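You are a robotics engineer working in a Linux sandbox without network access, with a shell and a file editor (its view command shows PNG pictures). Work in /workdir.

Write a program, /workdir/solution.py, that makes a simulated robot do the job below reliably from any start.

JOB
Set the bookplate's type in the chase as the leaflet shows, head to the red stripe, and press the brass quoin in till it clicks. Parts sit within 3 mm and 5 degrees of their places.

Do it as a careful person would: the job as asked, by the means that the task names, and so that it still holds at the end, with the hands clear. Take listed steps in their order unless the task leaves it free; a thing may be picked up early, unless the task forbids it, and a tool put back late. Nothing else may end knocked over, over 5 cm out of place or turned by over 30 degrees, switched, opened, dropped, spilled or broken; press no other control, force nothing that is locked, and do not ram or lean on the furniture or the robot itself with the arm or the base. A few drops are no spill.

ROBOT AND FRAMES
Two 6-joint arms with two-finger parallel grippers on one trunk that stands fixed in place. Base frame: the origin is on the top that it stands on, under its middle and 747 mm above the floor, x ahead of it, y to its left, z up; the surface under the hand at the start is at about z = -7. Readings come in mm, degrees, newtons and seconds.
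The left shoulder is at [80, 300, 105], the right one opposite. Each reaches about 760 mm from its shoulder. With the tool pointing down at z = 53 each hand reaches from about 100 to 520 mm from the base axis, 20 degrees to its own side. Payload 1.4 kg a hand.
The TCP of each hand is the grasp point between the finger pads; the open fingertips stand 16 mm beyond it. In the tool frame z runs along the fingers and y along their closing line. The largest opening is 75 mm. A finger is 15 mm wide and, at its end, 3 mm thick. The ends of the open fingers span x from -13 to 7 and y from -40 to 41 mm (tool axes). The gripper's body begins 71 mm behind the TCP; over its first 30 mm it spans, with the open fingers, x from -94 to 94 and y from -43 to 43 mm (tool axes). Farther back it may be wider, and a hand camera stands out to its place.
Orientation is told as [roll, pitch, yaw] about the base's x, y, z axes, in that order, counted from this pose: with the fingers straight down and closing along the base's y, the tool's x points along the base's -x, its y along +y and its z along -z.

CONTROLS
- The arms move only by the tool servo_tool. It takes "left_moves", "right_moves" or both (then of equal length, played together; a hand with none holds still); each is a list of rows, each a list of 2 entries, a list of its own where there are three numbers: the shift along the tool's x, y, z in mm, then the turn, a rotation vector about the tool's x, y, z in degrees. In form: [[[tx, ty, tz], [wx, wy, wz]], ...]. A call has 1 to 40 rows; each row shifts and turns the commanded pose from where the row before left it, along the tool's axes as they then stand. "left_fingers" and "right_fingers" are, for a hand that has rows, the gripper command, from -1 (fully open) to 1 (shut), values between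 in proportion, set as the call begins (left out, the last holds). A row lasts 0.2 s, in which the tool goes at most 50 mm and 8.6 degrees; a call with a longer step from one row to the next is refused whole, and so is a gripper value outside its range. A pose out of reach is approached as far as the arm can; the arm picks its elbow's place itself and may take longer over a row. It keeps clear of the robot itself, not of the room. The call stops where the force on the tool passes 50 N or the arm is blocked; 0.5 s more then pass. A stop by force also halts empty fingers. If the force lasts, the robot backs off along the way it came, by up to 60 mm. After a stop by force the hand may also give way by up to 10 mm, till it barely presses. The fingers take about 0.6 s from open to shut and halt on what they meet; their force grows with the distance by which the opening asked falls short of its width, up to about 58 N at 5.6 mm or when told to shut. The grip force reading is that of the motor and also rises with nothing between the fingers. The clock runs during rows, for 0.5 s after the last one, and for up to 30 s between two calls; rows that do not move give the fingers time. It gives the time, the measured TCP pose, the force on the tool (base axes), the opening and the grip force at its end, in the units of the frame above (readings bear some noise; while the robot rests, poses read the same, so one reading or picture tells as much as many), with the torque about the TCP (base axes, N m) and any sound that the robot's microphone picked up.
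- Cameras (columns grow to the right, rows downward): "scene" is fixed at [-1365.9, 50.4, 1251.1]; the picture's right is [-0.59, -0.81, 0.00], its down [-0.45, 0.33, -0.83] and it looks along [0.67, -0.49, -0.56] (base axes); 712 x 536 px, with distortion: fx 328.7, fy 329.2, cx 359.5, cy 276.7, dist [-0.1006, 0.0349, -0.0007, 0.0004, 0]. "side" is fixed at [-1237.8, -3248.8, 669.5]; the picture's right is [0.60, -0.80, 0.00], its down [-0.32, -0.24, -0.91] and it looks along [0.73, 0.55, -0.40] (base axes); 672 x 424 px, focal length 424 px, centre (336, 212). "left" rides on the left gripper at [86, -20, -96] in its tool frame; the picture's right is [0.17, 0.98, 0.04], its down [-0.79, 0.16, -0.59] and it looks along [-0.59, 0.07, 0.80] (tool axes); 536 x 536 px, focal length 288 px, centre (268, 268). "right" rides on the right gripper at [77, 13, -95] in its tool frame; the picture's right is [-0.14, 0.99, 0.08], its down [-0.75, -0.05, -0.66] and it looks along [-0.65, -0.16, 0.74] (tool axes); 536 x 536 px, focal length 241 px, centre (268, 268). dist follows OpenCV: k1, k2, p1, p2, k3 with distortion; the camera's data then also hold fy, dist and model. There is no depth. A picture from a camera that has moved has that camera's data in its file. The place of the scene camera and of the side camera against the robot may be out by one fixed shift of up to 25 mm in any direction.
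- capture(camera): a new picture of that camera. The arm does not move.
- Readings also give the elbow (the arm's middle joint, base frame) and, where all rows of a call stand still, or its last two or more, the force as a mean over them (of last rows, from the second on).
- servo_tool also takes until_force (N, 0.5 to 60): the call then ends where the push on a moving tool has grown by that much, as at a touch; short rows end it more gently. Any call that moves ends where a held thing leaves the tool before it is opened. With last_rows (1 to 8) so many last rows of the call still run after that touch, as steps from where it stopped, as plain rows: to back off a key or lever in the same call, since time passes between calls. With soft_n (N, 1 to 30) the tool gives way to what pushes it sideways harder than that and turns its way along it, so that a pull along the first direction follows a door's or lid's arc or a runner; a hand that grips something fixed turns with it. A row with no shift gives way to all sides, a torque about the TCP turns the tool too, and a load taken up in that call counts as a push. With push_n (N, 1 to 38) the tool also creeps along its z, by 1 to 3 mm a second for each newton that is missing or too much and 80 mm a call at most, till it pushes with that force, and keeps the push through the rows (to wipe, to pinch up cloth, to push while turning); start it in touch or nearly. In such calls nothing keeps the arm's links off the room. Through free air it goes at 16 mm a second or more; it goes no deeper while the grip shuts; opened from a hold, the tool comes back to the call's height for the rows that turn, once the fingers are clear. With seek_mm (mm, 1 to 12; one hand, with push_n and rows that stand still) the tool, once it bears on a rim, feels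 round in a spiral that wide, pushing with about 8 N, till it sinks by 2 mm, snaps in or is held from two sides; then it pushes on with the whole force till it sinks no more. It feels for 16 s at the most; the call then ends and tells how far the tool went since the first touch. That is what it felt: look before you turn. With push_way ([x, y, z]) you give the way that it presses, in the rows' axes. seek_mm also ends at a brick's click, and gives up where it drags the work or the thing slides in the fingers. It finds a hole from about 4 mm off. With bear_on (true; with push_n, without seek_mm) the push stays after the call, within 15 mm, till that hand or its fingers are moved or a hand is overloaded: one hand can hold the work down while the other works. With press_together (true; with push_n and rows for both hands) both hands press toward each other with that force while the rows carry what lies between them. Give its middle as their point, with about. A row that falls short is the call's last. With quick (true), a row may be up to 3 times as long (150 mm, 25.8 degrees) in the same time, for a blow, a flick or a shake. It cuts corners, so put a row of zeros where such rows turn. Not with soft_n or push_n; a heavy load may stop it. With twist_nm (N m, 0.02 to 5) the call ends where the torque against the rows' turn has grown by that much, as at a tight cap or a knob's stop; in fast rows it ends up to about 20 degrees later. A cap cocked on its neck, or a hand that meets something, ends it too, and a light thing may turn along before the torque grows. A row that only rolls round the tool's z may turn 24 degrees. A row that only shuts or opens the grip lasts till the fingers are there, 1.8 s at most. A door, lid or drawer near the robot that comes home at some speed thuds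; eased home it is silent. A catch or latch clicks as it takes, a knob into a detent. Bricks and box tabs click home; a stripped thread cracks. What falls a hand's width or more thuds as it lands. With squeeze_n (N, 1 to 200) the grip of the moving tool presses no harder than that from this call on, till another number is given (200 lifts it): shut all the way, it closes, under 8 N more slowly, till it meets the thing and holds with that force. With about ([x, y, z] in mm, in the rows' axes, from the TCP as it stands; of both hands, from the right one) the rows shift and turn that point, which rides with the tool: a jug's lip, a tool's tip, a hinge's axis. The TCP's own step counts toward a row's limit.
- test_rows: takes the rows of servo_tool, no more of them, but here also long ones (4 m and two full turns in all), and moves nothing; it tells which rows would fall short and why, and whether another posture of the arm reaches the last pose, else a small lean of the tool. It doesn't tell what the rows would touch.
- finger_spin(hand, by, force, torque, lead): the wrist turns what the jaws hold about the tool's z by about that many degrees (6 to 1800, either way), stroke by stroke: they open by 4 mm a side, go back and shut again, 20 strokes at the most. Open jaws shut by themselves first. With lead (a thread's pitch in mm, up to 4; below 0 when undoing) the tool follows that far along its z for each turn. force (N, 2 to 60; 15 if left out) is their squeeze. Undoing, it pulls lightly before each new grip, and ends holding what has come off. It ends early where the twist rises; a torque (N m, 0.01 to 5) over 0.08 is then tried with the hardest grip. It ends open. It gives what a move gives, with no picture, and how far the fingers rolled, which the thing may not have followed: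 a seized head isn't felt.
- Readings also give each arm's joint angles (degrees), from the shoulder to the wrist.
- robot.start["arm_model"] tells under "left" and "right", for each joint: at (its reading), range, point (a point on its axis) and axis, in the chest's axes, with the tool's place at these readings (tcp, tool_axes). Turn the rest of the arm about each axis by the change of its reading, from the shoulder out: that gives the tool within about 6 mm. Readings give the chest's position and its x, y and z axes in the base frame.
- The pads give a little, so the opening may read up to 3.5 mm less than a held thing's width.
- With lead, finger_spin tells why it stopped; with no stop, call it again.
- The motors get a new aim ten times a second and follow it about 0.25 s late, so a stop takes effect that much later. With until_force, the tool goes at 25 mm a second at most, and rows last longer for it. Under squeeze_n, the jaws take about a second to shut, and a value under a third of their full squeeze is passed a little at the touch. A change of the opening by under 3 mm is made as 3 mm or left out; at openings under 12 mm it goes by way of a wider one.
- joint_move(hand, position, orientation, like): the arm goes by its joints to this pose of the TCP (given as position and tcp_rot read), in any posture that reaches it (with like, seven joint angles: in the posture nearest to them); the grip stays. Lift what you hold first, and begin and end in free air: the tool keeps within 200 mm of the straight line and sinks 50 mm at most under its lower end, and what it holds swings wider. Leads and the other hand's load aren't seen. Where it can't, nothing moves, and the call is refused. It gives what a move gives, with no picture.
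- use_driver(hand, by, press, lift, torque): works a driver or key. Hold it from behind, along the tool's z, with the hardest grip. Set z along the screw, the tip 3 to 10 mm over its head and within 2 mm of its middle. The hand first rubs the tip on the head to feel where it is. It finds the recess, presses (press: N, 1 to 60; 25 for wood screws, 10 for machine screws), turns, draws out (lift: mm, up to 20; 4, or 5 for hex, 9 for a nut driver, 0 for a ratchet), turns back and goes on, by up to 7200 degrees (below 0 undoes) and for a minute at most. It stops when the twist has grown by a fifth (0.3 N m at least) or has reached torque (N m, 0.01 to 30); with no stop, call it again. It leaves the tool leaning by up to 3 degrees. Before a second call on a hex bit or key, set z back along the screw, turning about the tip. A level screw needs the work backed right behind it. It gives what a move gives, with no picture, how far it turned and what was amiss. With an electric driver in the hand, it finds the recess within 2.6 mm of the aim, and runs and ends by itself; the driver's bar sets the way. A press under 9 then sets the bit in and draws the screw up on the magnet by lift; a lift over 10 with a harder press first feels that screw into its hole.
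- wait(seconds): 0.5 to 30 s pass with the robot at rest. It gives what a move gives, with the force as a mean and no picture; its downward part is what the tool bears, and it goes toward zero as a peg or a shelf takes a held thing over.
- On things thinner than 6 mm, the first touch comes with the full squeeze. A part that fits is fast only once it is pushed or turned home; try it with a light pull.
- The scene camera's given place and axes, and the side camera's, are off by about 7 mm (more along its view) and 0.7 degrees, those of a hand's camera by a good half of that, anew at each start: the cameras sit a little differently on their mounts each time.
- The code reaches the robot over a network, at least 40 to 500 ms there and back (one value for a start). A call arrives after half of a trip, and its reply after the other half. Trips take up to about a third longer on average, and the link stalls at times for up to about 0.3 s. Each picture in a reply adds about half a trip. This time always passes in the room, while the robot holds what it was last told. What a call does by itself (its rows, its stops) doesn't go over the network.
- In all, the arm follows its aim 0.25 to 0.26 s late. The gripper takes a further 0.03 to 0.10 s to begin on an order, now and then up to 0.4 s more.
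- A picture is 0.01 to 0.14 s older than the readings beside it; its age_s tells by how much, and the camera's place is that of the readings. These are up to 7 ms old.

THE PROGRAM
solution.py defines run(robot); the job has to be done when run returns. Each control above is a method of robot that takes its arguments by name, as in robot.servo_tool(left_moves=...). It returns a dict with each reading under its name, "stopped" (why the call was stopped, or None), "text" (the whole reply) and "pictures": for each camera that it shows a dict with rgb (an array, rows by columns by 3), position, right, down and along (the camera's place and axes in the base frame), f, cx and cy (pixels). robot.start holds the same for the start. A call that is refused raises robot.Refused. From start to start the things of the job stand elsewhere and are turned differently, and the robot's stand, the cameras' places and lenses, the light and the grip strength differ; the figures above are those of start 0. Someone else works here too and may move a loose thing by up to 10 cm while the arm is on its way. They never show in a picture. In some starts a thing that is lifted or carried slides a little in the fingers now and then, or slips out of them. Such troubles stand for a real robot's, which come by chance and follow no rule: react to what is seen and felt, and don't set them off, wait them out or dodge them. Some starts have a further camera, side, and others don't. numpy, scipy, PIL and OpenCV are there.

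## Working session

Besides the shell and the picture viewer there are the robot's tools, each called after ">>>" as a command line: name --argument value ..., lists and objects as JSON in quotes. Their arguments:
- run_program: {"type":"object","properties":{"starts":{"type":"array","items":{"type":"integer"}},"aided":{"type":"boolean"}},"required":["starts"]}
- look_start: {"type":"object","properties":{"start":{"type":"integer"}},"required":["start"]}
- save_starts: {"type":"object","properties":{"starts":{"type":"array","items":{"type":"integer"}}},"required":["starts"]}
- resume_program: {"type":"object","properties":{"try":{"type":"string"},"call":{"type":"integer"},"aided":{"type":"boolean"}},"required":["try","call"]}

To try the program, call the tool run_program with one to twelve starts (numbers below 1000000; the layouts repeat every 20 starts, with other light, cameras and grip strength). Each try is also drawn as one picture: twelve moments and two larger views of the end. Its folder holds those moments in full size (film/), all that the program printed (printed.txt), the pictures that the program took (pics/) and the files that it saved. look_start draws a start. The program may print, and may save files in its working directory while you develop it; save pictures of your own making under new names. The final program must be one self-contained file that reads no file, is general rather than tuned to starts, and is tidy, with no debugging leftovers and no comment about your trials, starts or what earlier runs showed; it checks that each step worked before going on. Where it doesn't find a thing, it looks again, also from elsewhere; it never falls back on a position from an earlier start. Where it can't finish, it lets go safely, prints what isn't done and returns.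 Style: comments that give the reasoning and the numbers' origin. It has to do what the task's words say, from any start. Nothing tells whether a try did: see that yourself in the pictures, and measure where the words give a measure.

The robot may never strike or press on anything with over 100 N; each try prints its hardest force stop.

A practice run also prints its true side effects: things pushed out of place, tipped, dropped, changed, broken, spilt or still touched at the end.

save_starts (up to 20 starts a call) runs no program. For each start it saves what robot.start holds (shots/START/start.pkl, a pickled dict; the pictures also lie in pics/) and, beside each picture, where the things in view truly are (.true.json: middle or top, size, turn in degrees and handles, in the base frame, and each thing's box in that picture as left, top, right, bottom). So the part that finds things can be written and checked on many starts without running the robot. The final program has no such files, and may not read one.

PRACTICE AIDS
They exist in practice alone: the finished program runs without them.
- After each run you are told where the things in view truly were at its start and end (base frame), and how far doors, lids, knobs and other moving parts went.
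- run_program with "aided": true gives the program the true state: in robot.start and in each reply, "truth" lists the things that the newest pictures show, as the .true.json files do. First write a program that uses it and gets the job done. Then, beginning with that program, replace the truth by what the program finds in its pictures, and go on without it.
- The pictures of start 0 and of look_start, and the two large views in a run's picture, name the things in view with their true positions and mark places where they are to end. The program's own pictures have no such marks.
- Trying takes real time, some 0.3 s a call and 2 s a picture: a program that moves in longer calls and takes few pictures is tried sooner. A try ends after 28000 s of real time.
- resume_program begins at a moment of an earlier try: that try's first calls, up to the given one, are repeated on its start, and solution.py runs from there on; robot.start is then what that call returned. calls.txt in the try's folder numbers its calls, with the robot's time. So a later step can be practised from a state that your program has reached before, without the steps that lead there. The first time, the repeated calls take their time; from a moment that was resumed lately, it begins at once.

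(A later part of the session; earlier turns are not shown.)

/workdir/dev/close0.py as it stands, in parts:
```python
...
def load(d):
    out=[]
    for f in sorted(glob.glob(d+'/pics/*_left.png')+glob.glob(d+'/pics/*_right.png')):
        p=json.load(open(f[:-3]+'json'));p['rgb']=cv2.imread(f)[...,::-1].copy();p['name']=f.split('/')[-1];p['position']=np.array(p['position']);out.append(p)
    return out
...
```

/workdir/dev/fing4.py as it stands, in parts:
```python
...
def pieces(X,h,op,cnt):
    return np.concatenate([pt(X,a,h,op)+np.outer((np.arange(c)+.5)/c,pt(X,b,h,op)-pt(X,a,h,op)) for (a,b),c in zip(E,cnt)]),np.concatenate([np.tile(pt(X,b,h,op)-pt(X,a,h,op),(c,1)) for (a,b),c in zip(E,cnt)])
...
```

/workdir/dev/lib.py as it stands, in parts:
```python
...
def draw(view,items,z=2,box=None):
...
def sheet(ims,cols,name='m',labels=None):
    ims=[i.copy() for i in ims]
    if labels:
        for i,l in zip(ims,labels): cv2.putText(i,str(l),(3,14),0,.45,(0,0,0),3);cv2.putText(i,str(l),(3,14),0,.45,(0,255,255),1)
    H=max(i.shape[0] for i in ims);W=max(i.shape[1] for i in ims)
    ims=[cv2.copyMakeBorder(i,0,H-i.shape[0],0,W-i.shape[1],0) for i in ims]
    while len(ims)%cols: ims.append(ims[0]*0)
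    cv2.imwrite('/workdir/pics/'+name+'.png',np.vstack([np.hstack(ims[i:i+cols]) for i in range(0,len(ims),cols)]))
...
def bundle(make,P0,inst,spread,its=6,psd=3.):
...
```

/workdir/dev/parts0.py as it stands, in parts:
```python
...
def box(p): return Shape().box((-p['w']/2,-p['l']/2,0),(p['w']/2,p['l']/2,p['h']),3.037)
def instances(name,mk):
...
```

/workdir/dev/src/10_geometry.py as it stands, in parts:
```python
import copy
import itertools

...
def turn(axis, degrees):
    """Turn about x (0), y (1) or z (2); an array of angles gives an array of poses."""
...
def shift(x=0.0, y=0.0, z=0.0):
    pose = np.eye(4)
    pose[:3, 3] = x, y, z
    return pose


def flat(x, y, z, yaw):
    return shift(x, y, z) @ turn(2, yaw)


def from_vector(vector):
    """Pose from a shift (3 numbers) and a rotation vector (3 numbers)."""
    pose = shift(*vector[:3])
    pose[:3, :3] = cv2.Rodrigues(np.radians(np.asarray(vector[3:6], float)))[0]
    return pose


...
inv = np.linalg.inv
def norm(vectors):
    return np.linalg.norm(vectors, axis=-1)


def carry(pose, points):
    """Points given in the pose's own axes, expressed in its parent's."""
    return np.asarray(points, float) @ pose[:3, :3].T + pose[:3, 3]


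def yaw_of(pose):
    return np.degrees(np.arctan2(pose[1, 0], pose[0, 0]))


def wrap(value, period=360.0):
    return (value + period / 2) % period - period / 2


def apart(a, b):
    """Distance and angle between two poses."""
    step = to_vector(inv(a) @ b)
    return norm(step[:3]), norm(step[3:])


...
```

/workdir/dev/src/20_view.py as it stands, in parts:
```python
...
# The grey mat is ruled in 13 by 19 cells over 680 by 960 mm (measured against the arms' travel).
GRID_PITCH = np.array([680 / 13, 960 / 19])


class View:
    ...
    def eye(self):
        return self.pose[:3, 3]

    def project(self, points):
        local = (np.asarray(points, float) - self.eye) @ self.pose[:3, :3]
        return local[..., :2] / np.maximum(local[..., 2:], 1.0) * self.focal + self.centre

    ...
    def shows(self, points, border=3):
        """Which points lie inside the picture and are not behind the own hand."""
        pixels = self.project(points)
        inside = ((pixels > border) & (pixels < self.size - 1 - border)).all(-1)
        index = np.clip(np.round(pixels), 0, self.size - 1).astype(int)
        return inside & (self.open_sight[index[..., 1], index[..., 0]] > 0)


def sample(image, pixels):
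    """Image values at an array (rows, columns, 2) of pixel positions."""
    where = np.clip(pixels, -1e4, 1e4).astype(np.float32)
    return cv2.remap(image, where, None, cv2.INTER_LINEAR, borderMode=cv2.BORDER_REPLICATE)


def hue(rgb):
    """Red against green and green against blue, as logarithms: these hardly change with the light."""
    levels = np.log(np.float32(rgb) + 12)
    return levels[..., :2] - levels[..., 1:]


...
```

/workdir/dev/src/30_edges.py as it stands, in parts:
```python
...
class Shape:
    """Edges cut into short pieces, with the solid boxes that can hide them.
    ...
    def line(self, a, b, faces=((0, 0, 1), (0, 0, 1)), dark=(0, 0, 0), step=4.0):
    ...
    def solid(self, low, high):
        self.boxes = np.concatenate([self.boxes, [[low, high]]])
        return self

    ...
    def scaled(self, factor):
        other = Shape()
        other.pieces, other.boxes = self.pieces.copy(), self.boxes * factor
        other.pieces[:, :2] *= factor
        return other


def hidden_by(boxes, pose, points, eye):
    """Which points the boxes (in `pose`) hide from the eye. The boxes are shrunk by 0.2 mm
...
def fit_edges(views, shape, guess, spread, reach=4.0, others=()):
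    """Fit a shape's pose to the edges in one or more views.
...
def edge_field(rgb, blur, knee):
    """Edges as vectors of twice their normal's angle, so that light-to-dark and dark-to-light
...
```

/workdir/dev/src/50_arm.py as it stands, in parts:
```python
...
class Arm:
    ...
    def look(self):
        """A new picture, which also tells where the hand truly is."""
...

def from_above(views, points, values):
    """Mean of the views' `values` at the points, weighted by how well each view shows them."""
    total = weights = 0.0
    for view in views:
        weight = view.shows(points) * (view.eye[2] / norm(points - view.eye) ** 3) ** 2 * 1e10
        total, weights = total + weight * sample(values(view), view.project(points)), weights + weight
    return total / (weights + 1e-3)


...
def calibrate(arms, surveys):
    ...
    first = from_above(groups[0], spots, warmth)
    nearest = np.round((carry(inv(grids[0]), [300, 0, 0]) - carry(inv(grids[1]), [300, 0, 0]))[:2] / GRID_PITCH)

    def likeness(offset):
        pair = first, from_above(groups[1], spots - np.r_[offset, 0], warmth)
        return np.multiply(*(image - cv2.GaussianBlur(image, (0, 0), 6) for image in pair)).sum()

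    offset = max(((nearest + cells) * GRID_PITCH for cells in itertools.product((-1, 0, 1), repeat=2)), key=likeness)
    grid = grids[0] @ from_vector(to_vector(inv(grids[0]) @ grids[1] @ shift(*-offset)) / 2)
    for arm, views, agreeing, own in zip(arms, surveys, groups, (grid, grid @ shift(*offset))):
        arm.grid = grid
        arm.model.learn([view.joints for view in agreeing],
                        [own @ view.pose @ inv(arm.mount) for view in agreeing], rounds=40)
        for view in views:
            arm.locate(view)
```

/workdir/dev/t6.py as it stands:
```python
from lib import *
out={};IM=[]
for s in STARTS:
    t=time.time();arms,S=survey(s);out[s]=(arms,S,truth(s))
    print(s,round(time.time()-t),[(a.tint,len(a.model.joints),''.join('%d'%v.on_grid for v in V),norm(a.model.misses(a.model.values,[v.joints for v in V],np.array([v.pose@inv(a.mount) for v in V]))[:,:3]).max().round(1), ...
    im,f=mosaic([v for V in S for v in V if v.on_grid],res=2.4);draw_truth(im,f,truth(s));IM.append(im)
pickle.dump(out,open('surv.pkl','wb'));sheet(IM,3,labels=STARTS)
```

View /workdir/pics/m.png

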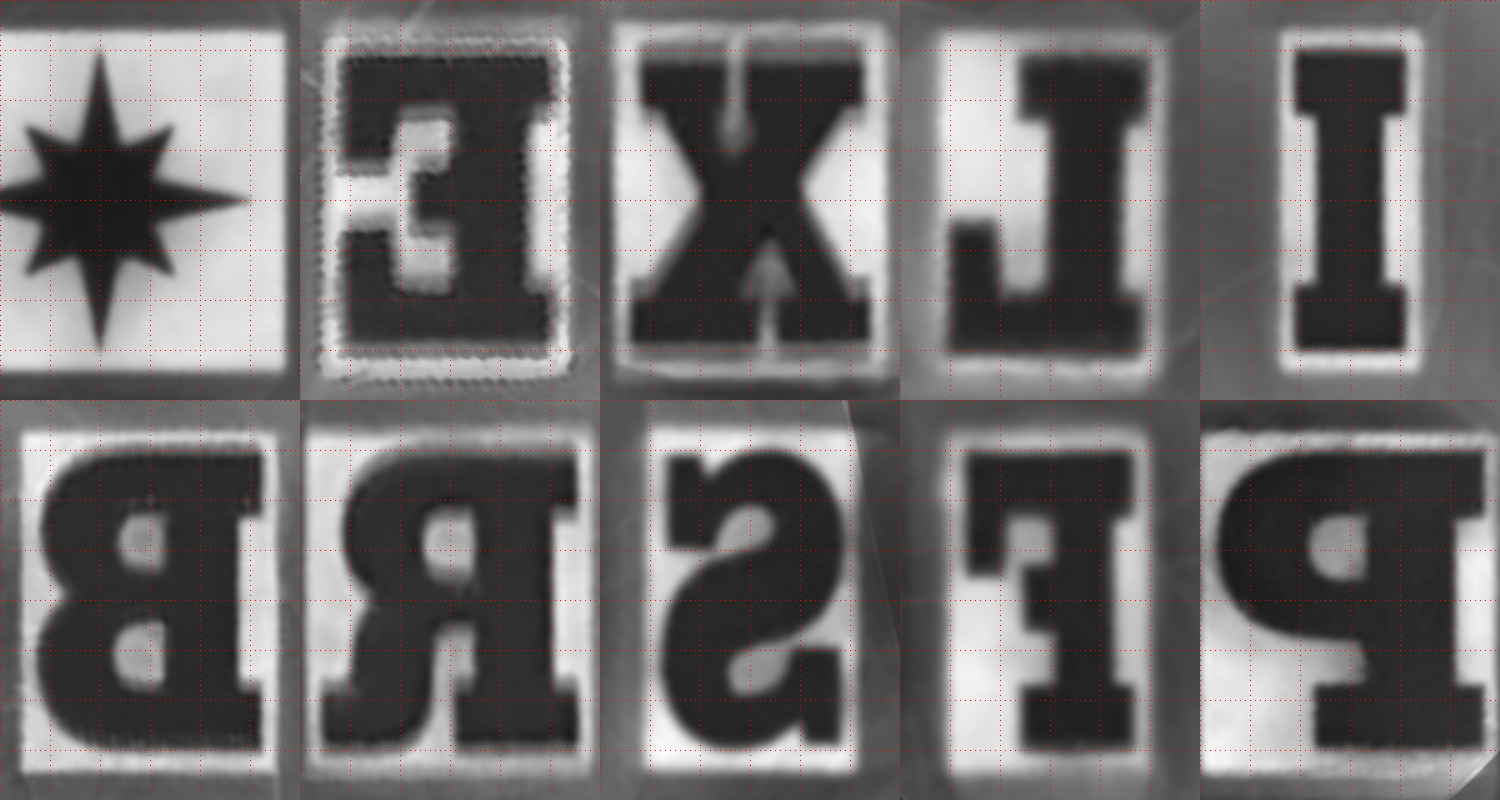

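```bash
cd /workdir/dev; rm -f ../pics/m.png; cat > parts1.py <<'E'
from parts0 import *
GL={'e':[[(-10.5,15),(10.3,15),(10.3,8.5),(8,8.5),(8,-8.5),(10.3,-8.5),(10.3,-15),(-10.5,-15),(-10.5,-3),(-5.3,-3),(-5.3,-8.7),(0.3,-8.7),(0.3,-3),(-3.7,-3),(-3.7,3),(0.3,3),(0.3,8.7),(-5.3,8.7),(-5.3,3.5),(-10.5,3.5)]],
'x':[[(-10.8,15),(-2.2,15),(-2.2,8.5),(-3.2,8.5),(-1.4,4.3),(0.7,8.5),(-0.4,8.5),(-0.4,15),(11.3,15),(11.3,8.5),(9.5,8.5),(5,1.2),(10.3,-8.5),(12,-8.5),(12,-15),(2.7,-15),(2.7,-8.8),(4.5,-8.8),(1.8,-3.8),(-0.8,-8.8),(1,-8.8),(1,-15),(-12,-15),(-12,-8.5),(-10,-8.5),(-4.8,0.7),(-9,8.5),(-10.8,8.5)]],
'l':[[(-3,15),(9.7,15),(9.7,8.5),(7.3,8.5),(7.3,-8.5),(9.7,-8.5),(9.7,-15),(-9.8,-15),(-9.8,-1.7),(-5,-1.7),(-5,-8.7),(0,-8.7),(0,8.5),(-3,8.5)]],
'i':[[(-5.5,15),(5.5,15),(5.5,8.5),(3.4,8.5),(3.4,-8.5),(5.5,-8.5),(5.5,-15),(-5.5,-15),(-5.5,-8.5),(-3.4,-8.5),(-3.4,8.5),(-5.5,8.5)]],
'b':[[(11.3,15),(11.3,8.4),(9,8.4),(9,-8.4),(11.3,-8.4),(11.3,-15),(-3,-15),(-7.5,-13.5),(-10.3,-10.5),(-11.3,-6),(-10.6,-2),(-8.3,0.6),(-10.2,3),(-10.9,7),(-9.8,11),(-7,13.8),(-3,15)],[(1.4,8.6),(1.4,3),(-1.5,3.2),(-3.1,5),(-3.1,6.8),(-1.5,8.5)][::-1],[(1.4,-2.3),(1.4,-8.7),(-1.8,-8.5),(-3.6,-6.7),(-3.6,-4.4),(-1.8,-2.5)][::-1]],
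'r':[[(12.8,15),(12.8,8.5),(10.3,8.5),(10.3,-8.5),(12.8,-8.5),(12.8,-15),(0.5,-15),(0.5,-8.5),(2.4,-8.5),(2.4,-2.8),(-0.3,-3),(-1.5,-5),(-1.8,-11),(-3.3,-14),(-6,-15),(-12.8,-15),(-12.8,-8.7),(-10,-8.7),(-9.4,-3.3),(-7.8,-0.2),(-10,2.8),(-10.8,7),(-9.7,11.3),(-6.8,14),(-3,15)],[(2.4,8.9),(2.4,2.4),(-1,2.8),(-2.7,4.7),(-2.7,6.9),(-1,8.7)][::-1]],
's':[[(-8.2,14.3),(-4.8,14.3),(-4.3,12.5),(-1.5,14.4),(2,15),(5.8,13.8),(8.4,10.8),(9.3,6.5),(8.8,2),(6.8,-1.8),(3.5,-4),(-1,-5.2),(-2.2,-7.3),(-1,-9.5),(1.8,-8.8),(4.3,-4.6),(9,-4.6),(9,-14.3),(5.3,-14.3),(4.8,-12.5),(2,-14.5),(-1.5,-15),(-5.3,-13.7),(-8,-10.5),(-8.9,-6),(-8.3,-1.3),(-6.3,2.3),(-3,4.4),(1.2,5.5),(2.4,7.6),(1.2,9.5),(-1.4,8.8),(-3.7,5.2),(-8.2,5.2)]],
'star':[[(r*np.sin(k*np.pi/8),r*np.cos(k*np.pi/8)) for k,r in enumerate([15.5,5.8,11,5.8]*4)]]}
W={'star':37.5,'e':24.1,'x':27.2,'l':22.6,'i':14.1,'b':25.7,'r':28.6,'s':21.1}
def block(n,p):
    w=p['w']/2;l=p['l']/2;s=Shape().box((-w,-l,0),(w,l,p['h']),3.037)
    top=s.pieces[:,0,2]>p['h']-.01;s.pieces[top,4]=(s.pieces[top,2]+s.pieces[top,3])*[1,1,0]
    for j,poly in enumerate(GL[n]):
        Q=[np.array([p[f'x{j}_{i}'],p[f'y{j}_{i}'],p['g']]) for i in range(len(poly))]
        for i in range(len(Q)):
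            d=Q[i]-Q[i-1];s.line(Q[i-1],Q[i],dark=np.r_[d[1],-d[0],0]/norm(d),step=2.537)
    return s
def quoin(p):
    s=Shape();L,T,H=p['L']/2,p['T'],p['H'];y0=-17.;y1=y0+p['k'];y2=y0+H;U=(0,0,1);st=3.037
    prof=[(y0,p['lo']),(y0,T-p['hi']),(y1,T),(y2,T),(y2,0),(y1,0)]
    nr=[np.array([0,-(prof[i][1]-prof[i-1][1]),prof[i][0]-prof[i-1][0]]) for i in range(6)];nr=[x/norm(x) for x in nr]
    for i in range(6):
        if i!=2: s.line((-L,*prof[i]),(L,*prof[i]),(nr[i],nr[(i+1)%6]),step=st)
        for g in(-1,1): s.line((g*L,*prof[i-1]),(g*L,*prof[i]),(nr[i],(g,0,0)),step=st)
    s.solid((-L,y1,0),(L,y2,T))
    return s.box((-p['tl']/2,y2,p['t0']),(p['tl']/2,p['top'],p['t1']),st)
if __name__=='__main__':
  ims=[]
  for n,w in W.items():
    P0=dict(w=w,l=34.2,h=21.1,g=22.)
    for j,poly in enumerate(GL[n]):
        for i,(x,y) in enumerate(poly): P0[f'x{j}_{i}']=x+0.;P0[f'y{j}_{i}']=y+0.
    I=instances('star' if n=='star' else f' {n} ',block(n,P0))
    import io,contextlib
    with contextlib.redirect_stdout(io.StringIO()): p=bundle(lambda p:block(n,p),P0,I,np.array([2,2,0,0,0,1,0]),4,psd=.3)
    print(n,[round(float(p[k]),2) for k in 'wlhg'],np.mean([c['fit'].score for c in I]).round(2),' | '.join(' '.join('%.1f,%.1f'%(p[f'x{j}_{i}'],p[f'y{j}_{i}']) for i in range(len(poly))) for j,poly in enumerate(GL[n])))
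  P0=dict(L=70.,T=15.5,H=22.,k=6.,lo=1.5,hi=1.5,tl=28.,t0=3.,t1=12.,top=17.)
  I=instances('quoin',quoin(P0));print(np.mean([np.array(c['t']['size'])/c['scale'] for c in I],0));p=bundle(quoin,P0,I,np.array([2,2,0,0,0,1,0]),8)
  for c in I:
    v=min(c['views'],key=lambda v:norm(v.eye-c['pose'][:3,3]));ims.append(draw(v,[(quoin(p).scaled(c['scale']),c['pose'])],3,(v.project(c['pose'][:3,3]),50)))
  sheet(ims,5)
E
time python3 parts1.py
```

```text
star [37.49, 34.19, 21.12, 22.09] 0.8 -0.0,17.0 2.2,5.2 8.7,8.6 5.1,2.2 17.5,-0.0 5.3,-2.3 8.7,-8.8 2.3,-5.3 0.0,-17.1 -2.2,-5.2 -8.7,-8.9 -5.2,-2.3 -17.2,0.1 -5.2,2.2 -8.7,8.7 -2.2,5.1
e [24.39, 34.34, 21.2, 22.12] 0.75 -10.5,15.0 10.4,15.0 10.3,8.4 8.1,8.4 8.2,-8.4 10.3,-8.4 10.4,-15.0 -10.4,-15.1 -10.4,-2.3 -5.6,-2.2 -5.1,-8.5 0.5,-8.6 0.5,-3.1 -3.4,-3.0 -3.5,3.6 0.5,3.6 0.5,8.6 -5.1,8.5 -5.6,3.1 -10.5,3.1
x [27.29, 34.43, 21.23, 22.14] 0.76 -10.9,15.0 -2.6,15.0 -2.6,8.7 -3.6,8.6 -1.9,4.1 0.6,8.6 -0.3,8.5 -0.4,15.0 11.4,14.9 11.3,8.4 9.5,8.4 4.9,1.1 10.1,-8.5 11.8,-8.4 11.9,-15.0 2.8,-15.0 2.9,-8.7 4.7,-8.6 2.1,-3.2 -1.1,-8.7 0.6,-8.9 0.7,-15.0 -12.0,-15.0 -11.8,-8.5 -10.1,-8.4 -4.7,0.3 -9.0,8.4 -10.8,8.4
l [22.82, 34.46, 21.12, 21.94] 0.75 -3.2,15.1 9.6,15.1 9.3,8.5 7.5,8.5 7.5,-8.4 9.4,-8.4 9.7,-14.9 -9.6,-14.9 -9.6,-1.5 -5.1,-1.5 -4.5,-8.5 0.0,-8.6 0.1,8.5 -3.0,8.5
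i [14.23, 34.21, 21.08, 22.06] 0.72 -5.5,15.1 5.7,15.0 5.4,8.4 3.4,8.4 3.4,-8.4 5.4,-8.4 5.5,-15.0 -5.5,-15.0 -5.4,-8.4 -3.5,-8.4 -3.4,8.5 -5.3,8.5
b [25.78, 34.25, 21.28, 22.15] 0.76 11.2,15.0 11.0,8.4 8.9,8.4 8.9,-8.5 11.0,-8.5 11.2,-15.0 -3.1,-15.0 -7.7,-13.9 -10.5,-10.7 -11.2,-6.0 -10.3,-2.1 -8.2,0.5 -10.1,3.0 -10.9,7.0 -10.0,11.2 -7.3,14.0 -3.0,15.0 | -1.7,8.6 -3.1,6.9 -3.1,4.8 -1.7,3.1 1.5,3.0 1.4,8.6 | -1.9,-2.5 -3.6,-4.3 -3.5,-6.8 -1.9,-8.6 1.5,-8.7 1.4,-2.4
r [28.77, 34.27, 21.09, 22.04] 0.78 12.7,15.0 12.6,8.5 10.3,8.5 10.4,-8.5 12.7,-8.5 12.8,-15.0 0.4,-15.1 0.5,-8.4 2.4,-8.4 2.5,-3.0 -0.5,-3.1 -1.6,-4.9 -1.9,-11.0 -3.3,-13.9 -6.0,-15.0 -12.8,-15.1 -12.7,-8.5 -10.1,-8.5 -9.6,-3.2 -7.8,-0.0 -10.1,2.8 -11.0,7.0 -9.9,11.4 -6.9,14.1 -3.1,15.0 | -1.0,8.6 -2.6,6.9 -2.7,4.5 -1.2,2.6 2.4,2.4 2.5,8.7
s [21.35, 34.17, 21.08, 22.02] 0.75 -8.5,14.4 -5.1,14.3 -4.6,12.4 -1.5,14.4 2.0,15.1 5.9,13.8 8.2,10.8 9.2,6.5 8.8,1.9 6.9,-1.8 3.4,-3.7 -1.1,-5.2 -2.4,-7.3 -1.1,-9.6 2.1,-9.0 4.6,-5.0 8.9,-4.7 8.9,-14.4 5.5,-14.4 4.9,-12.4 1.9,-14.4 -1.6,-15.1 -5.7,-14.0 -8.3,-10.8 -9.1,-6.0 -8.5,-1.2 -6.5,2.2 -2.8,4.0 1.2,5.5 2.4,7.5 1.2,9.5 -1.7,9.0 -4.0,5.4 -8.5,5.0
[70.29 16.16 34.36]
{'L': 70.26, 'T': 15.55, 'H': 20.11, 'k': 5.1, 'lo': 1.92, 'hi': 1.6, 'tl': 27.54, 't0': 10.83, 't1': 11.14, 'top': 16.87} [0.81 0.7  0.85 0.83 0.78 0.75 0.86 0.81 0.8 ]
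real	0m18.801s
user	0m22.486s
sys	0m0.800s
```

```bash
cd /workdir/dev; cat > src/60_parts.py <<'E'
# ======================================================================================
# The parts. All sizes were measured by fitting these models to pictures of the things,
# and hold for a chase of 188 mm; the whole set scales with the chase.
# A part's axes, and the chase's: x along the line, y to the head, z up from its underside.
# ======================================================================================

BLOCK_LENGTH, BLOCK_HEIGHT, INK_HEIGHT = 34.25, 21.7, 22.65
# Each block's width and the outline of its mirrored letter (ink to the right of the way;
# holes after a bar). F and P are not in the bookplate; they are known so as to be left alone.
BLOCKS = {
    "star": (37.5, "0,17.1 2.2,5.2 8.7,8.7 5.2,2.2 17.2,0 5.2,-2.2 8.7,-8.7 2.2,-5.2 0,-17.1 -2.2,-5.2 "
                   "-8.7,-8.7 -5.2,-2.2 -17.2,0 -5.2,2.2 -8.7,8.7 -2.2,5.2"),
    "E": (24.1, "-10.5,15 10.4,15 10.3,8.4 8.1,8.4 8.1,-8.4 10.3,-8.4 10.4,-15 -10.4,-15 -10.4,-2.2 -5.6,-2.2 "
                "-5.1,-8.5 0.5,-8.6 0.5,-3.1 -3.5,-3.1 -3.5,3.6 0.5,3.6 0.5,8.6 -5.1,8.5 -5.6,3.1 -10.5,3.1"),
    "X": (27.1, "-10.9,15 -2.6,15 -2.6,8.7 -3.6,8.6 -1.9,4.1 0.6,8.6 -0.3,8.5 -0.4,15 11.4,15 11.3,8.4 9.5,8.4 "
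                "4.9,1.1 10.1,-8.5 11.8,-8.4 11.9,-15 2.8,-15 2.9,-8.7 4.7,-8.6 2.1,-3.2 -1.1,-8.7 0.6,-8.8 "
                "0.7,-15 -12,-15 -11.8,-8.5 -10.1,-8.4 -4.7,0.3 -9,8.4 -10.8,8.4"),
    "L": (22.6, "-3.1,15 9.6,15 9.4,8.5 7.5,8.5 7.5,-8.4 9.4,-8.4 9.6,-15 -9.6,-15 -9.6,-1.5 -5.1,-1.5 "
                "-4.5,-8.5 0,-8.5 0,8.5 -3,8.5"),
    "I": (14.1, "-5.5,15 5.5,15 5.4,8.4 3.4,8.4 3.4,-8.4 5.4,-8.4 5.5,-15 -5.5,-15 -5.4,-8.4 -3.4,-8.4 "
                "-3.4,8.4 -5.4,8.4"),
    "B": (25.6, "11.2,15 11,8.4 8.9,8.4 8.9,-8.5 11,-8.5 11.2,-15 -3.1,-15 -7.7,-13.9 -10.5,-10.7 -11.2,-6 "
                "-10.3,-2.1 -8.2,0.5 -10.1,3 -10.9,7 -10,11.2 -7.3,14 -3,15 "
                "| -1.7,8.6 -3.1,6.9 -3.1,4.8 -1.7,3.1 1.5,3 1.5,8.6 "
                "| -1.9,-2.5 -3.6,-4.3 -3.5,-6.8 -1.9,-8.6 1.5,-8.7 1.5,-2.4"),
    "R": (28.6, "12.7,15 12.6,8.5 10.3,8.5 10.3,-8.5 12.7,-8.5 12.8,-15 0.4,-15 0.5,-8.4 2.4,-8.4 2.4,-3 "
                "-0.5,-3.1 -1.6,-4.9 -1.9,-11 -3.3,-13.9 -6,-15 -12.8,-15 -12.7,-8.5 -10.1,-8.5 -9.6,-3.2 "
                "-7.8,0 -10.1,2.8 -11,7 -9.9,11.4 -6.9,14.1 -3.1,15 "
                "| -1,8.6 -2.6,6.9 -2.7,4.5 -1.2,2.6 2.4,2.4 2.4,8.7"),
    "S": (21.2, "-8.5,14.4 -5.1,14.3 -4.6,12.4 -1.5,14.4 2,15.1 5.9,13.8 8.2,10.8 9.2,6.5 8.8,1.9 6.9,-1.8 "
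                "3.4,-3.7 -1.1,-5.2 -2.4,-7.3 -1.1,-9.6 2.1,-9 4.6,-5 8.9,-4.7 8.9,-14.4 5.5,-14.4 4.9,-12.4 "
                "1.9,-14.4 -1.6,-15.1 -5.7,-14 -8.3,-10.8 -9.1,-6 -8.5,-1.2 -6.5,2.2 -2.8,4 1.2,5.5 2.4,7.5 "
                "1.2,9.5 -1.7,9 -4,5.4 -8.5,5"),
    "F": (20.0, "-8.3,15 8.3,15 8.3,8.3 6.4,8.3 6.4,-8.5 8.3,-8.5 8.3,-15 -2.8,-15 -2.8,-8.5 0.4,-8.5 0.4,-3.2 "
                "-2.6,-3.2 -2.6,3.5 0.4,3.5 0.4,8.4 -4.3,8.4 -4.3,2.4 -8.3,2.4"),
    "P": (30.0, "13.4,15 13.4,8.3 10.6,8.3 10.6,-8.5 13.4,-8.5 13.4,-15 -3.6,-15 -3.6,-8.5 1.5,-8.5 1.5,-4.2 "
                "-4.5,-3.8 -9.8,-1.8 -12.5,1.5 -13.3,5.7 -12.3,10 -9.3,13.3 -4,15 "
                "| -2,8.3 -4,6.5 -4,4.2 -2,2.4 1.6,2.1 1.6,8.5"),
}
# The forme as the leaflet shows it from above, stripe at the top, in the order of its steps.
FORME = [["star", "X", "E", "star"], ["reglet"], ["S", "I", "R", "B", "I", "L"], ["bar"], ["quoin"]]


def corners(low, high):
    return np.array(list(itertools.product(*zip(low, high))), float)


def centred(width, length, height, bottom=0.0):
    return np.array([[-width / 2, -length / 2, bottom], [width / 2, length / 2, height]])


class Kind:
    """A sort of part at this start's size: its edges, its bounds, and the box that it is held by."""

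    def __init__(self, name, shape, scale, ink=()):
        self.name, self.shape = name, shape.scaled(scale)
        self.bounds = np.array([self.shape.pieces[:, 0].min(0), self.shape.pieces[:, 0].max(0)])
        self.size = self.bounds[1] - self.bounds[0]
        self.handle = self.shape.boxes[-1]
        self.ink = [outline * scale for outline in ink]

    def rests(self):
        """The ways in which it can lie, upright first, each centred over the origin."""
        turns = [turn(0, 0), turn(0, 90), turn(0, -90), turn(1, 90), turn(1, -90), turn(0, 180)]
        poses = []
        for rest in turns[:6 if self.ink else 2]:
            points = carry(rest, corners(*self.bounds))
            poses.append(shift(*-points.mean(0)[:2], -points[:, 2].min()) @ rest)
        return poses

    @functools.cache
    def face(self, step):
        """Points over a block's top and a rim round it, and how light they should look."""
        half = np.ceil((self.size[:2] / 2 + 1.5) / step).astype(int)
        x, y = np.meshgrid(*((np.arange(-n, n) + 0.5) * step for n in half))
        fine = np.full((8 * len(x), 8 * len(x.T)), 0.3, np.float32)
        for outlines, level in (([corners(*self.bounds)[[0, 2, 6, 4], :2]], 1), (self.ink, 0)):
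            cv2.fillPoly(fine, [np.int32((outline / step + half) * 8) for outline in outlines], level)
        picture = cv2.resize(cv2.GaussianBlur(fine, (0, 0), 4), x.shape[::-1], interpolation=cv2.INTER_AREA)
        return np.dstack([x, y, 0 * x + self.size[2]]), picture


def make_kinds(scale):
    kinds = {}
    for name, (width, text) in BLOCKS.items():
        shape = Shape().box(*centred(width, BLOCK_LENGTH, BLOCK_HEIGHT), step=3)
        top = shape.pieces[:, 0, 2] > BLOCK_HEIGHT - 0.1
        shape.pieces[top, 4, :2] = shape.pieces[top, 2:4, :2].sum(1)  # the top is lighter than what is round it
        ink = [np.array([point.split(",") for point in outline.split()], float) for outline in text.split("|")]
        for outline in ink:
            for a, b in zip(outline, np.roll(outline, -1, axis=0)):
                shape.line([*a, INK_HEIGHT], [*b, INK_HEIGHT], dark=[b[1] - a[1], a[0] - b[0], 0] / norm(b - a), step=3)
        kinds[name] = Kind(name, shape, scale, ink)
    for name, thickness in (("reglet", 9.0), ("bar", 17.1)):
        kinds[name] = Kind(name, Shape().box(*centred(126.2, thickness, 20.1)), scale)
    # The quoin's body tapers over its lowest 5 mm; on it stands a tab to hold it by.
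    quoin, profile = Shape(), np.array([[-6.1, 0], [-8.1, 5], [-8.1, 20.1], [8.1, 20.1], [8.1, 5], [6.1, 0]])
    sides = np.roll(profile, -1, axis=0) - profile
    normals = np.c_[np.zeros(6), -sides[:, 1], sides[:, 0]] / norm(sides)[:, None]
    for i, (point, side) in enumerate(zip(profile, sides)):
        if i not in (1, 4):
            quoin.line([-35.1, *point], [35.1, *point], normals[[i - 1, i]])
        for end in (-1, 1):
            quoin.line([35.1 * end, *point], [35.1 * end, *point + side], (normals[i], (end, 0, 0)), step=3)
    quoin.solid(*centred(70.2, 16.2, 20.1, bottom=3)).box(*centred(28, 7.8, 34.2, bottom=20.1), step=3)
    kinds["quoin"] = Kind("quoin", quoin, scale)
    return kinds


class Chase:
    """A frame on a plate. At its foot two shoulders leave a pocket for the quoin."""

    def __init__(self, pose=np.eye(4), scale=1.0):
        self.pose, self.scale = pose, scale
        floor, rim, wall, head, shoulder, pocket = 11.15, 23.05, 64.1, 56.15, -44.0, 36.25
        self.floor, self.rim, self.wall, self.head, self.shoulder = scale * np.array([floor, rim, wall, head, shoulder])
        shape = Shape().box(*centred(187.6, 171.7, floor), step=6).box(*centred(171.3, 155.4, rim, floor), step=6)
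        shape.boxes = shape.boxes[:1]
        right = np.array([[pocket, -head], [pocket, shoulder], [wall, shoulder], [wall, head]])
        inside = np.r_[right, right[::-1] * [-1, 1]]
        for a, b in zip(inside, np.roll(inside, -1, axis=0)):
            inward = np.r_[a[1] - b[1], b[0] - a[0], 0] / norm(b - a)
            shape.line([*a, rim], [*b, rim], ((0, 0, 1), inward), step=5)
            shape.line([*a, floor], [*b, floor], (inward, inward), step=6)
        self.stripe = np.array([[-30.3, 60.85, rim], [30.3, 60.85, rim], [30.3, 73.4, rim], [-30.3, 73.4, rim]])
        for a, b in zip(self.stripe, np.roll(self.stripe, -1, axis=0)):
            shape.line(a, b)
        for sign, solid in itertools.product((-1, 1), ([[0, head, 0], [85.6, 77.7, rim]],
                                                       [[0, -head, 0], [85.6, -77.7, rim]],
                                                       [[wall, -head, 0], [85.6, head, rim]],
                                                       [[pocket, -head, 0], [wall, shoulder, rim]])):
            shape.solid(*np.sort(np.multiply(solid, [sign, 1, 1]), axis=0))
        self.shape, self.stripe = shape.scaled(scale), self.stripe * scale

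    def covers(self, point, margin=0.0):
        return (abs(carry(inv(self.pose), point)[..., :2]) < self.shape.boxes[0, 1, :2] + margin).all(-1)


class Thing:
    """A part as last seen. `place` is its pose in the chase's axes once it is meant to go there."""

    def __init__(self, kind, pose, score):
        self.kind, self.pose, self.score = kind, pose, score
        self.place = None

    @property
    def shape(self):
        return self.kind.shape

    @property
    def middle(self):
        return carry(self.pose, self.kind.bounds.mean(0))


E
cat > src/70_find.py <<'E'
# ======================================================================================
# Finding things in pictures
# ======================================================================================

BENCH = np.array([[-60.0, -580.0], [720.0, 660.0]])  # the corners of what the arms can reach


def around(point, radius):
    return np.asarray(point)[:2] + [[-radius], [radius]]


def level_grid(area, step, height):
    x, y = np.mgrid[area[0, 0]:area[1, 0]:step, area[0, 1]:area[1, 1]:step]
    return np.dstack([x, y, 0 * x + height])


def best_views(views, points, count):
    """The views that show the points best: most of them, large, and from above."""
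    def worth(view):
        return view.shows(points).mean() ** 4 * view.eye[2] / norm(view.eye - points.mean(0)) ** 3

    return sorted((view for view in views if view.shows(points).mean() > 0.3), key=worth)[:-count - 1:-1]


def fit_lying(views, shape, guess, others=(), reach=4.0):
    """Fit something that lies on a level surface: it can only slide and turn about the upright."""
    upright = abs(guess[2, :3]) > 0.7
    return fit_edges(views, shape, guess, np.r_[3.0 * ~upright, 4.0 * upright, 0], reach, others)


def outline_candidates(views, shape, rest, area, floor, count):
    """Poses at which the top edges of a shape, lying as `rest`, match the views' edges best.
    All views are laid onto the level of that top, where only edges of that height agree."""
    middles, halves = carry(rest, shape.pieces[:, 0]), shape.pieces[:, 1] @ rest[:3, :3].T
    top = middles[:, 2] > middles[:, 2].max() - 1.1
    middles, halves, height = middles[top, :2] @ [1, 1j], halves[top, :2] @ [1, 1j], middles[top, 2].mean()
    step = 2.0 if np.ptp(area, axis=0).max() > 400 else 1.0
    points = level_grid(area, step, floor + height)
    edges, weights = 0.0, 1e-6
    for view in views:
        weight = cv2.erode(view.shows(points).astype(np.float32), np.ones((5, 5))) * sharpness(view, points)
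        field = edge_field(sample(view.rgb, view.project(points)), 0.7, 0.06)
        edges, weights = edges + weight * (field @ np.complex64([1, -1j])), weights + weight
    size = [fft.next_fast_len(n) for n in points.shape[:2]]
    spectrum = fft.fft2(ndimage.gaussian_filter(np.complex64(edges / weights), 0.6), size)
    dots = (middles[:, None] + halves[:, None] * [-0.67, 0, 0.67]).ravel() / step
    twice = np.repeat(halves**2 / abs(halves), 3)
    best, best_yaw = np.zeros(size), np.zeros(size)
    for yaw in np.arange(0, 360, 3 if abs(middles).max() > 40 else 6):
        spin, pattern = np.exp(1j * np.radians(yaw)), np.zeros(size, np.complex64)
        at = np.round(dots * spin)
        np.add.at(pattern, (at.real.astype(int), at.imag.astype(int)), twice * spin**2)
        match = fft.ifft2(spectrum * fft.fft2(pattern).conj()).real
        best_yaw[match > best] = yaw
        best = np.maximum(best, match)
    peaks = np.argwhere((best == ndimage.maximum_filter(best, int(16 / step))) & (best > 0))
    peaks = peaks[np.argsort(-best[tuple(peaks.T)])[:count]]
    return [flat(*area[0] + peak * step, floor, best_yaw[tuple(peak)]) @ rest for peak in peaks]


def hue_at(views, points):
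    """The hue of these points against the mat's, as the best views of them have it."""
    found = [hue(sample(view.rgb, view.project(points)[None]))[0][view.shows(points)] - view.tint
             for view in best_views(views, points, 3)]
    return np.concatenate(found).mean(0) if found else np.zeros(2)


def find_chase(views, area=BENCH, scales=(0.94, 1.0, 1.06)):
    found = []
    for scale in scales:
        model = Chase(scale=scale)
        for guess in outline_candidates(views, model.shape, np.eye(4), area, 0.0, 2):
            for pose in (guess, guess @ turn(2, 180)):
                shown = best_views(views, carry(pose, model.shape.pieces[:, 0]), 6)
                fit = fit_edges(shown, model.shape, pose, [3, 3, 0, 0, 0, 3, 0.03], reach=6)
                chase = Chase(fit.pose, scale * fit.size)
                if hue_at(views, carry(chase.pose, (chase.stripe + chase.stripe.mean(0)) / 2))[0] > 0.2:
                    found.append((fit.score, chase))
    score, chase = max(found, key=lambda pair: pair[0], default=(0, None))
    return chase if score > 0.45 else None


def face_match(view, kind, pose, others=()):
    """How like its letter a block's face looks (a correlation; 0 if most of it is hidden)."""
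    points, expected = kind.face(round(np.clip(0.9 * norm(view.eye - pose[:3, 3]) / view.focal, 0.5, 1.5), 1))
    points = carry(pose, points)
    seen = view.shows(points)
    for shape, place in others:
        seen &= ~hidden_by(shape.boxes, place, points.reshape(-1, 3), view.eye).reshape(seen.shape)
    if seen.mean() < 0.4 or carry(inv(pose), view.eye)[2] < kind.size[2] + 20:
        return 0.0
    a, b = (v[seen] - v[seen].mean() for v in (np.float32(sample(view.rgb, view.project(points))[..., 1]), expected))
    return float(a @ b / (norm(a) * norm(b) + 1e-6))


def read_block(view, kinds, spot, radius, floor=0.0, others=()):
    """The upright block near a spot, as the kind and pose that match best."""
    step = round(np.clip(norm(view.eye - spot) / view.focal, 0.8, 1.3), 1)
    half = int((radius + 22) / step)
    x, y = np.meshgrid(*[(np.arange(-half, half) + 0.5) * step] * 2)
    patch = np.dstack([x, y, 0 * x + kinds[0].size[2]])
    green = cv2.GaussianBlur(np.float32(view.rgb[..., 1]), (0, 0), 0.5)
    guesses = []
    for yaw in range(0, 360, 8):
        frame = flat(*spot[:2], floor, yaw)
        picture = sample(green, view.project(carry(frame, patch)))
        for kind in kinds:
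            match = cv2.matchTemplate(picture, kind.face(step)[1], cv2.TM_CCOEFF_NORMED)
            offsets = (np.dstack(np.indices(match.shape)[::-1]) - np.array(match.shape[::-1]) // 2) * step
            peak = np.unravel_index(np.where(norm(offsets) <= radius, match, -1).argmax(), match.shape)
            guesses.append(Thing(kind, frame @ shift(*offsets[peak]), match[peak]))
    tried = []
    for guess in sorted(guesses, key=lambda thing: -thing.score):
        if len(tried) < 5 and not any(t.kind is guess.kind and apart(t.pose, guess.pose)[1] < 20 for t in tried):
            pose = fit_lying([view], guess.shape, guess.pose, others, reach=3).pose
            tried.append(Thing(guess.kind, pose, face_match(view, guess.kind, pose, others)))
    return max(tried, key=lambda thing: thing.score)


def find_blocks(views, kinds, area, floor=0.0):
    """All upright blocks in an area. Patches of wood colour of a block's size tell where to read."""
    points = level_grid(area, 3.0, floor + 15)
    wood = np.float32(from_above(views, points, warmth))
    wood = cv2.GaussianBlur(wood - cv2.morphologyEx(wood, cv2.MORPH_OPEN, np.ones((19, 19))), (0, 0), 3.5)
    blocks = []
    for spot in points[(wood == ndimage.maximum_filter(wood, 7)) & (wood > 0.08)]:
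        reads = [read_block(view, kinds, spot, 20, floor)
                 for view in best_views(views, spot + corners(*centred(36, 36, 8)), 2)]
        blocks += [block for block in reads if block.score > 0.6]
    blocks.sort(key=lambda block: -block.score)
    return [b for i, b in enumerate(blocks) if all(norm(b.middle - other.middle) > 22 for other in blocks[:i])]


def find_plain(views, kind, area, rests, floor=0.0, others=()):
    """Likely poses of a thing by its edges alone, best first."""
    found = []
    for rest in rests:
        for guess in outline_candidates(views, kind.shape, rest, area, floor, 25 if area is BENCH else 6):
            shown = best_views(views, carry(guess, kind.shape.pieces[:, 0]), 4)
            fit = fit_lying(shown, kind.shape, guess, others)
            found.append(Thing(kind, fit.pose, fit.score * fit.count / (fit.count + 15)))
    return sorted(found, key=lambda thing: -thing.score)


E
python3 - <<'E'
p='/workdir/dev/src/50_arm.py';s=open(p).read()
s=s.replace('''def from_above(views''','''def sharpness(view, points):
    """A weight for how well a view resolves level points: about 1 from 300 mm straight above."""
    return (view.eye[2] * 300**2 / norm(points - view.eye) ** 3) ** 2


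def from_above(views''').replace('''(view.eye[2] / norm(points - view.eye) ** 3) ** 2 * 1e10''','sharpness(view, points)').replace('(weights + 1e-3)','(weights + 1e-4)')
s=s.replace('''    grid = grids[0] @ from_vector(''','''    grid = shift(z=GRID_HEIGHT) @ grids[0] @ from_vector(''')
open(p,'w').write(s)
p='/workdir/dev/src/20_view.py';s=open(p).read()
s=s.replace('''960 / 19])
''','''960 / 19])
GRID_HEIGHT = 0.6  # things stand this much lower than the ruling seems to lie
''');open(p,'w').write(s)
p='/workdir/dev/src/10_geometry.py';s=open(p).read();s=s.replace('import itertools','import functools\nimport itertools');open(p,'w').write(s)
E
python3 t6.py > /dev/null; cat > t8.py <<'E'
from lib import *
D=pickle.load(open('surv.pkl','rb'))
def nm(t):
    n=t['name'];return n.split()[1].upper() if 'letter' in n else {'star':'star','wooden':'reglet','metal':'bar','spring':'quoin'}.get(n.split()[0],n)
for s,(arms,S,T) in D.items():
    if len(sys.argv)>1 and str(s) not in sys.argv: continue
    V=[v for W in S for v in W if v.on_grid];t0=time.time();ch=find_chase(V);t1=time.time()
    c=[x for x in T if 'chase' in x['name']][0];M=ch.pose@inv(flat(*c['centre'][:2],0,c['yaw']));K=make_kinds(ch.scale)
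    def tag(b):
        t=min(T,key=lambda t:norm(carry(M,t['centre'])[:2]-b.middle[:2]));d=norm(carry(M,t['centre'])[:2]-b.middle[:2])
        ok=d<10 and nm(t)==b.kind.name;fl=abs(wrap(yaw_of(inv(M)@b.pose)-t['yaw']))>8 and b.kind.name in 'EXLBRS'
        return f"{b.kind.name}{'' if ok else '?'+(nm(t) if d<25 else '')}{'^' if ok and fl else ''} {b.score:.2f}"
    B=find_blocks(V,[k for k in K.values() if k.ink],BENCH);t2=time.time()
    print(s,round(ch.scale*360-c['size'][0]-c['size'][1],1),', '.join(map(tag,B)))
    for n in('reglet','bar','quoin'):
        F=find_plain(V,K[n],BENCH,[K[n].rests()[n=='quoin']]);print('    ',[(tag(b),hue_at(V,carry(b.pose,corners(*K[n].bounds)*.5+[0,0,5])).round(1).tolist().__format__('') if 0 else '%.1f %.1f'%tuple(hue_at(V,carry(b.pose,corners(*K[n].bounds)*.5+[0,0,5])))) for b in F if not ch.covers(b.middle)][:3])
    print('    t',round(t1-t0),round(t2-t1),round(time.time()-t2))
E
python3 t8.py
```

```text
101 -0.1 X 0.94, star 0.93, S 0.92, R 0.92, L 0.91, I 0.89, E 0.89, star 0.88, B 0.88, I 0.85, I? 0.61Traceback (most recent call last):
  File "/workdir/dev/t8.py", line 16, in <module>
    F=find_plain(V,K[n],BENCH,[K[n].rests()[n=='quoin']]);print('    ',[(tag(b),hue_at(V,carry(b.pose,corners(*K[n].bounds)*.5+[0,0,5])).round(1).tolist().__format__('') if 0 else '%.1f %.1f'%tuple(hue_at(V,carry(b.pose,corners(*K[n].bounds)*.5+[0,0,5])))) for b in F if not ch.covers(b.middle)][:3])
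                                                                         ~~~^^^
  File "/workdir/dev/t8.py", line 11, in tag
    ok=d<10 and nm(t)==b.kind.name;fl=abs(wrap(yaw_of(inv(M)@b.pose)-t['yaw']))>8 and b.kind.name in 'EXLBRS'
                                                                     ~^^^^^^^
KeyError: 'yaw'
```

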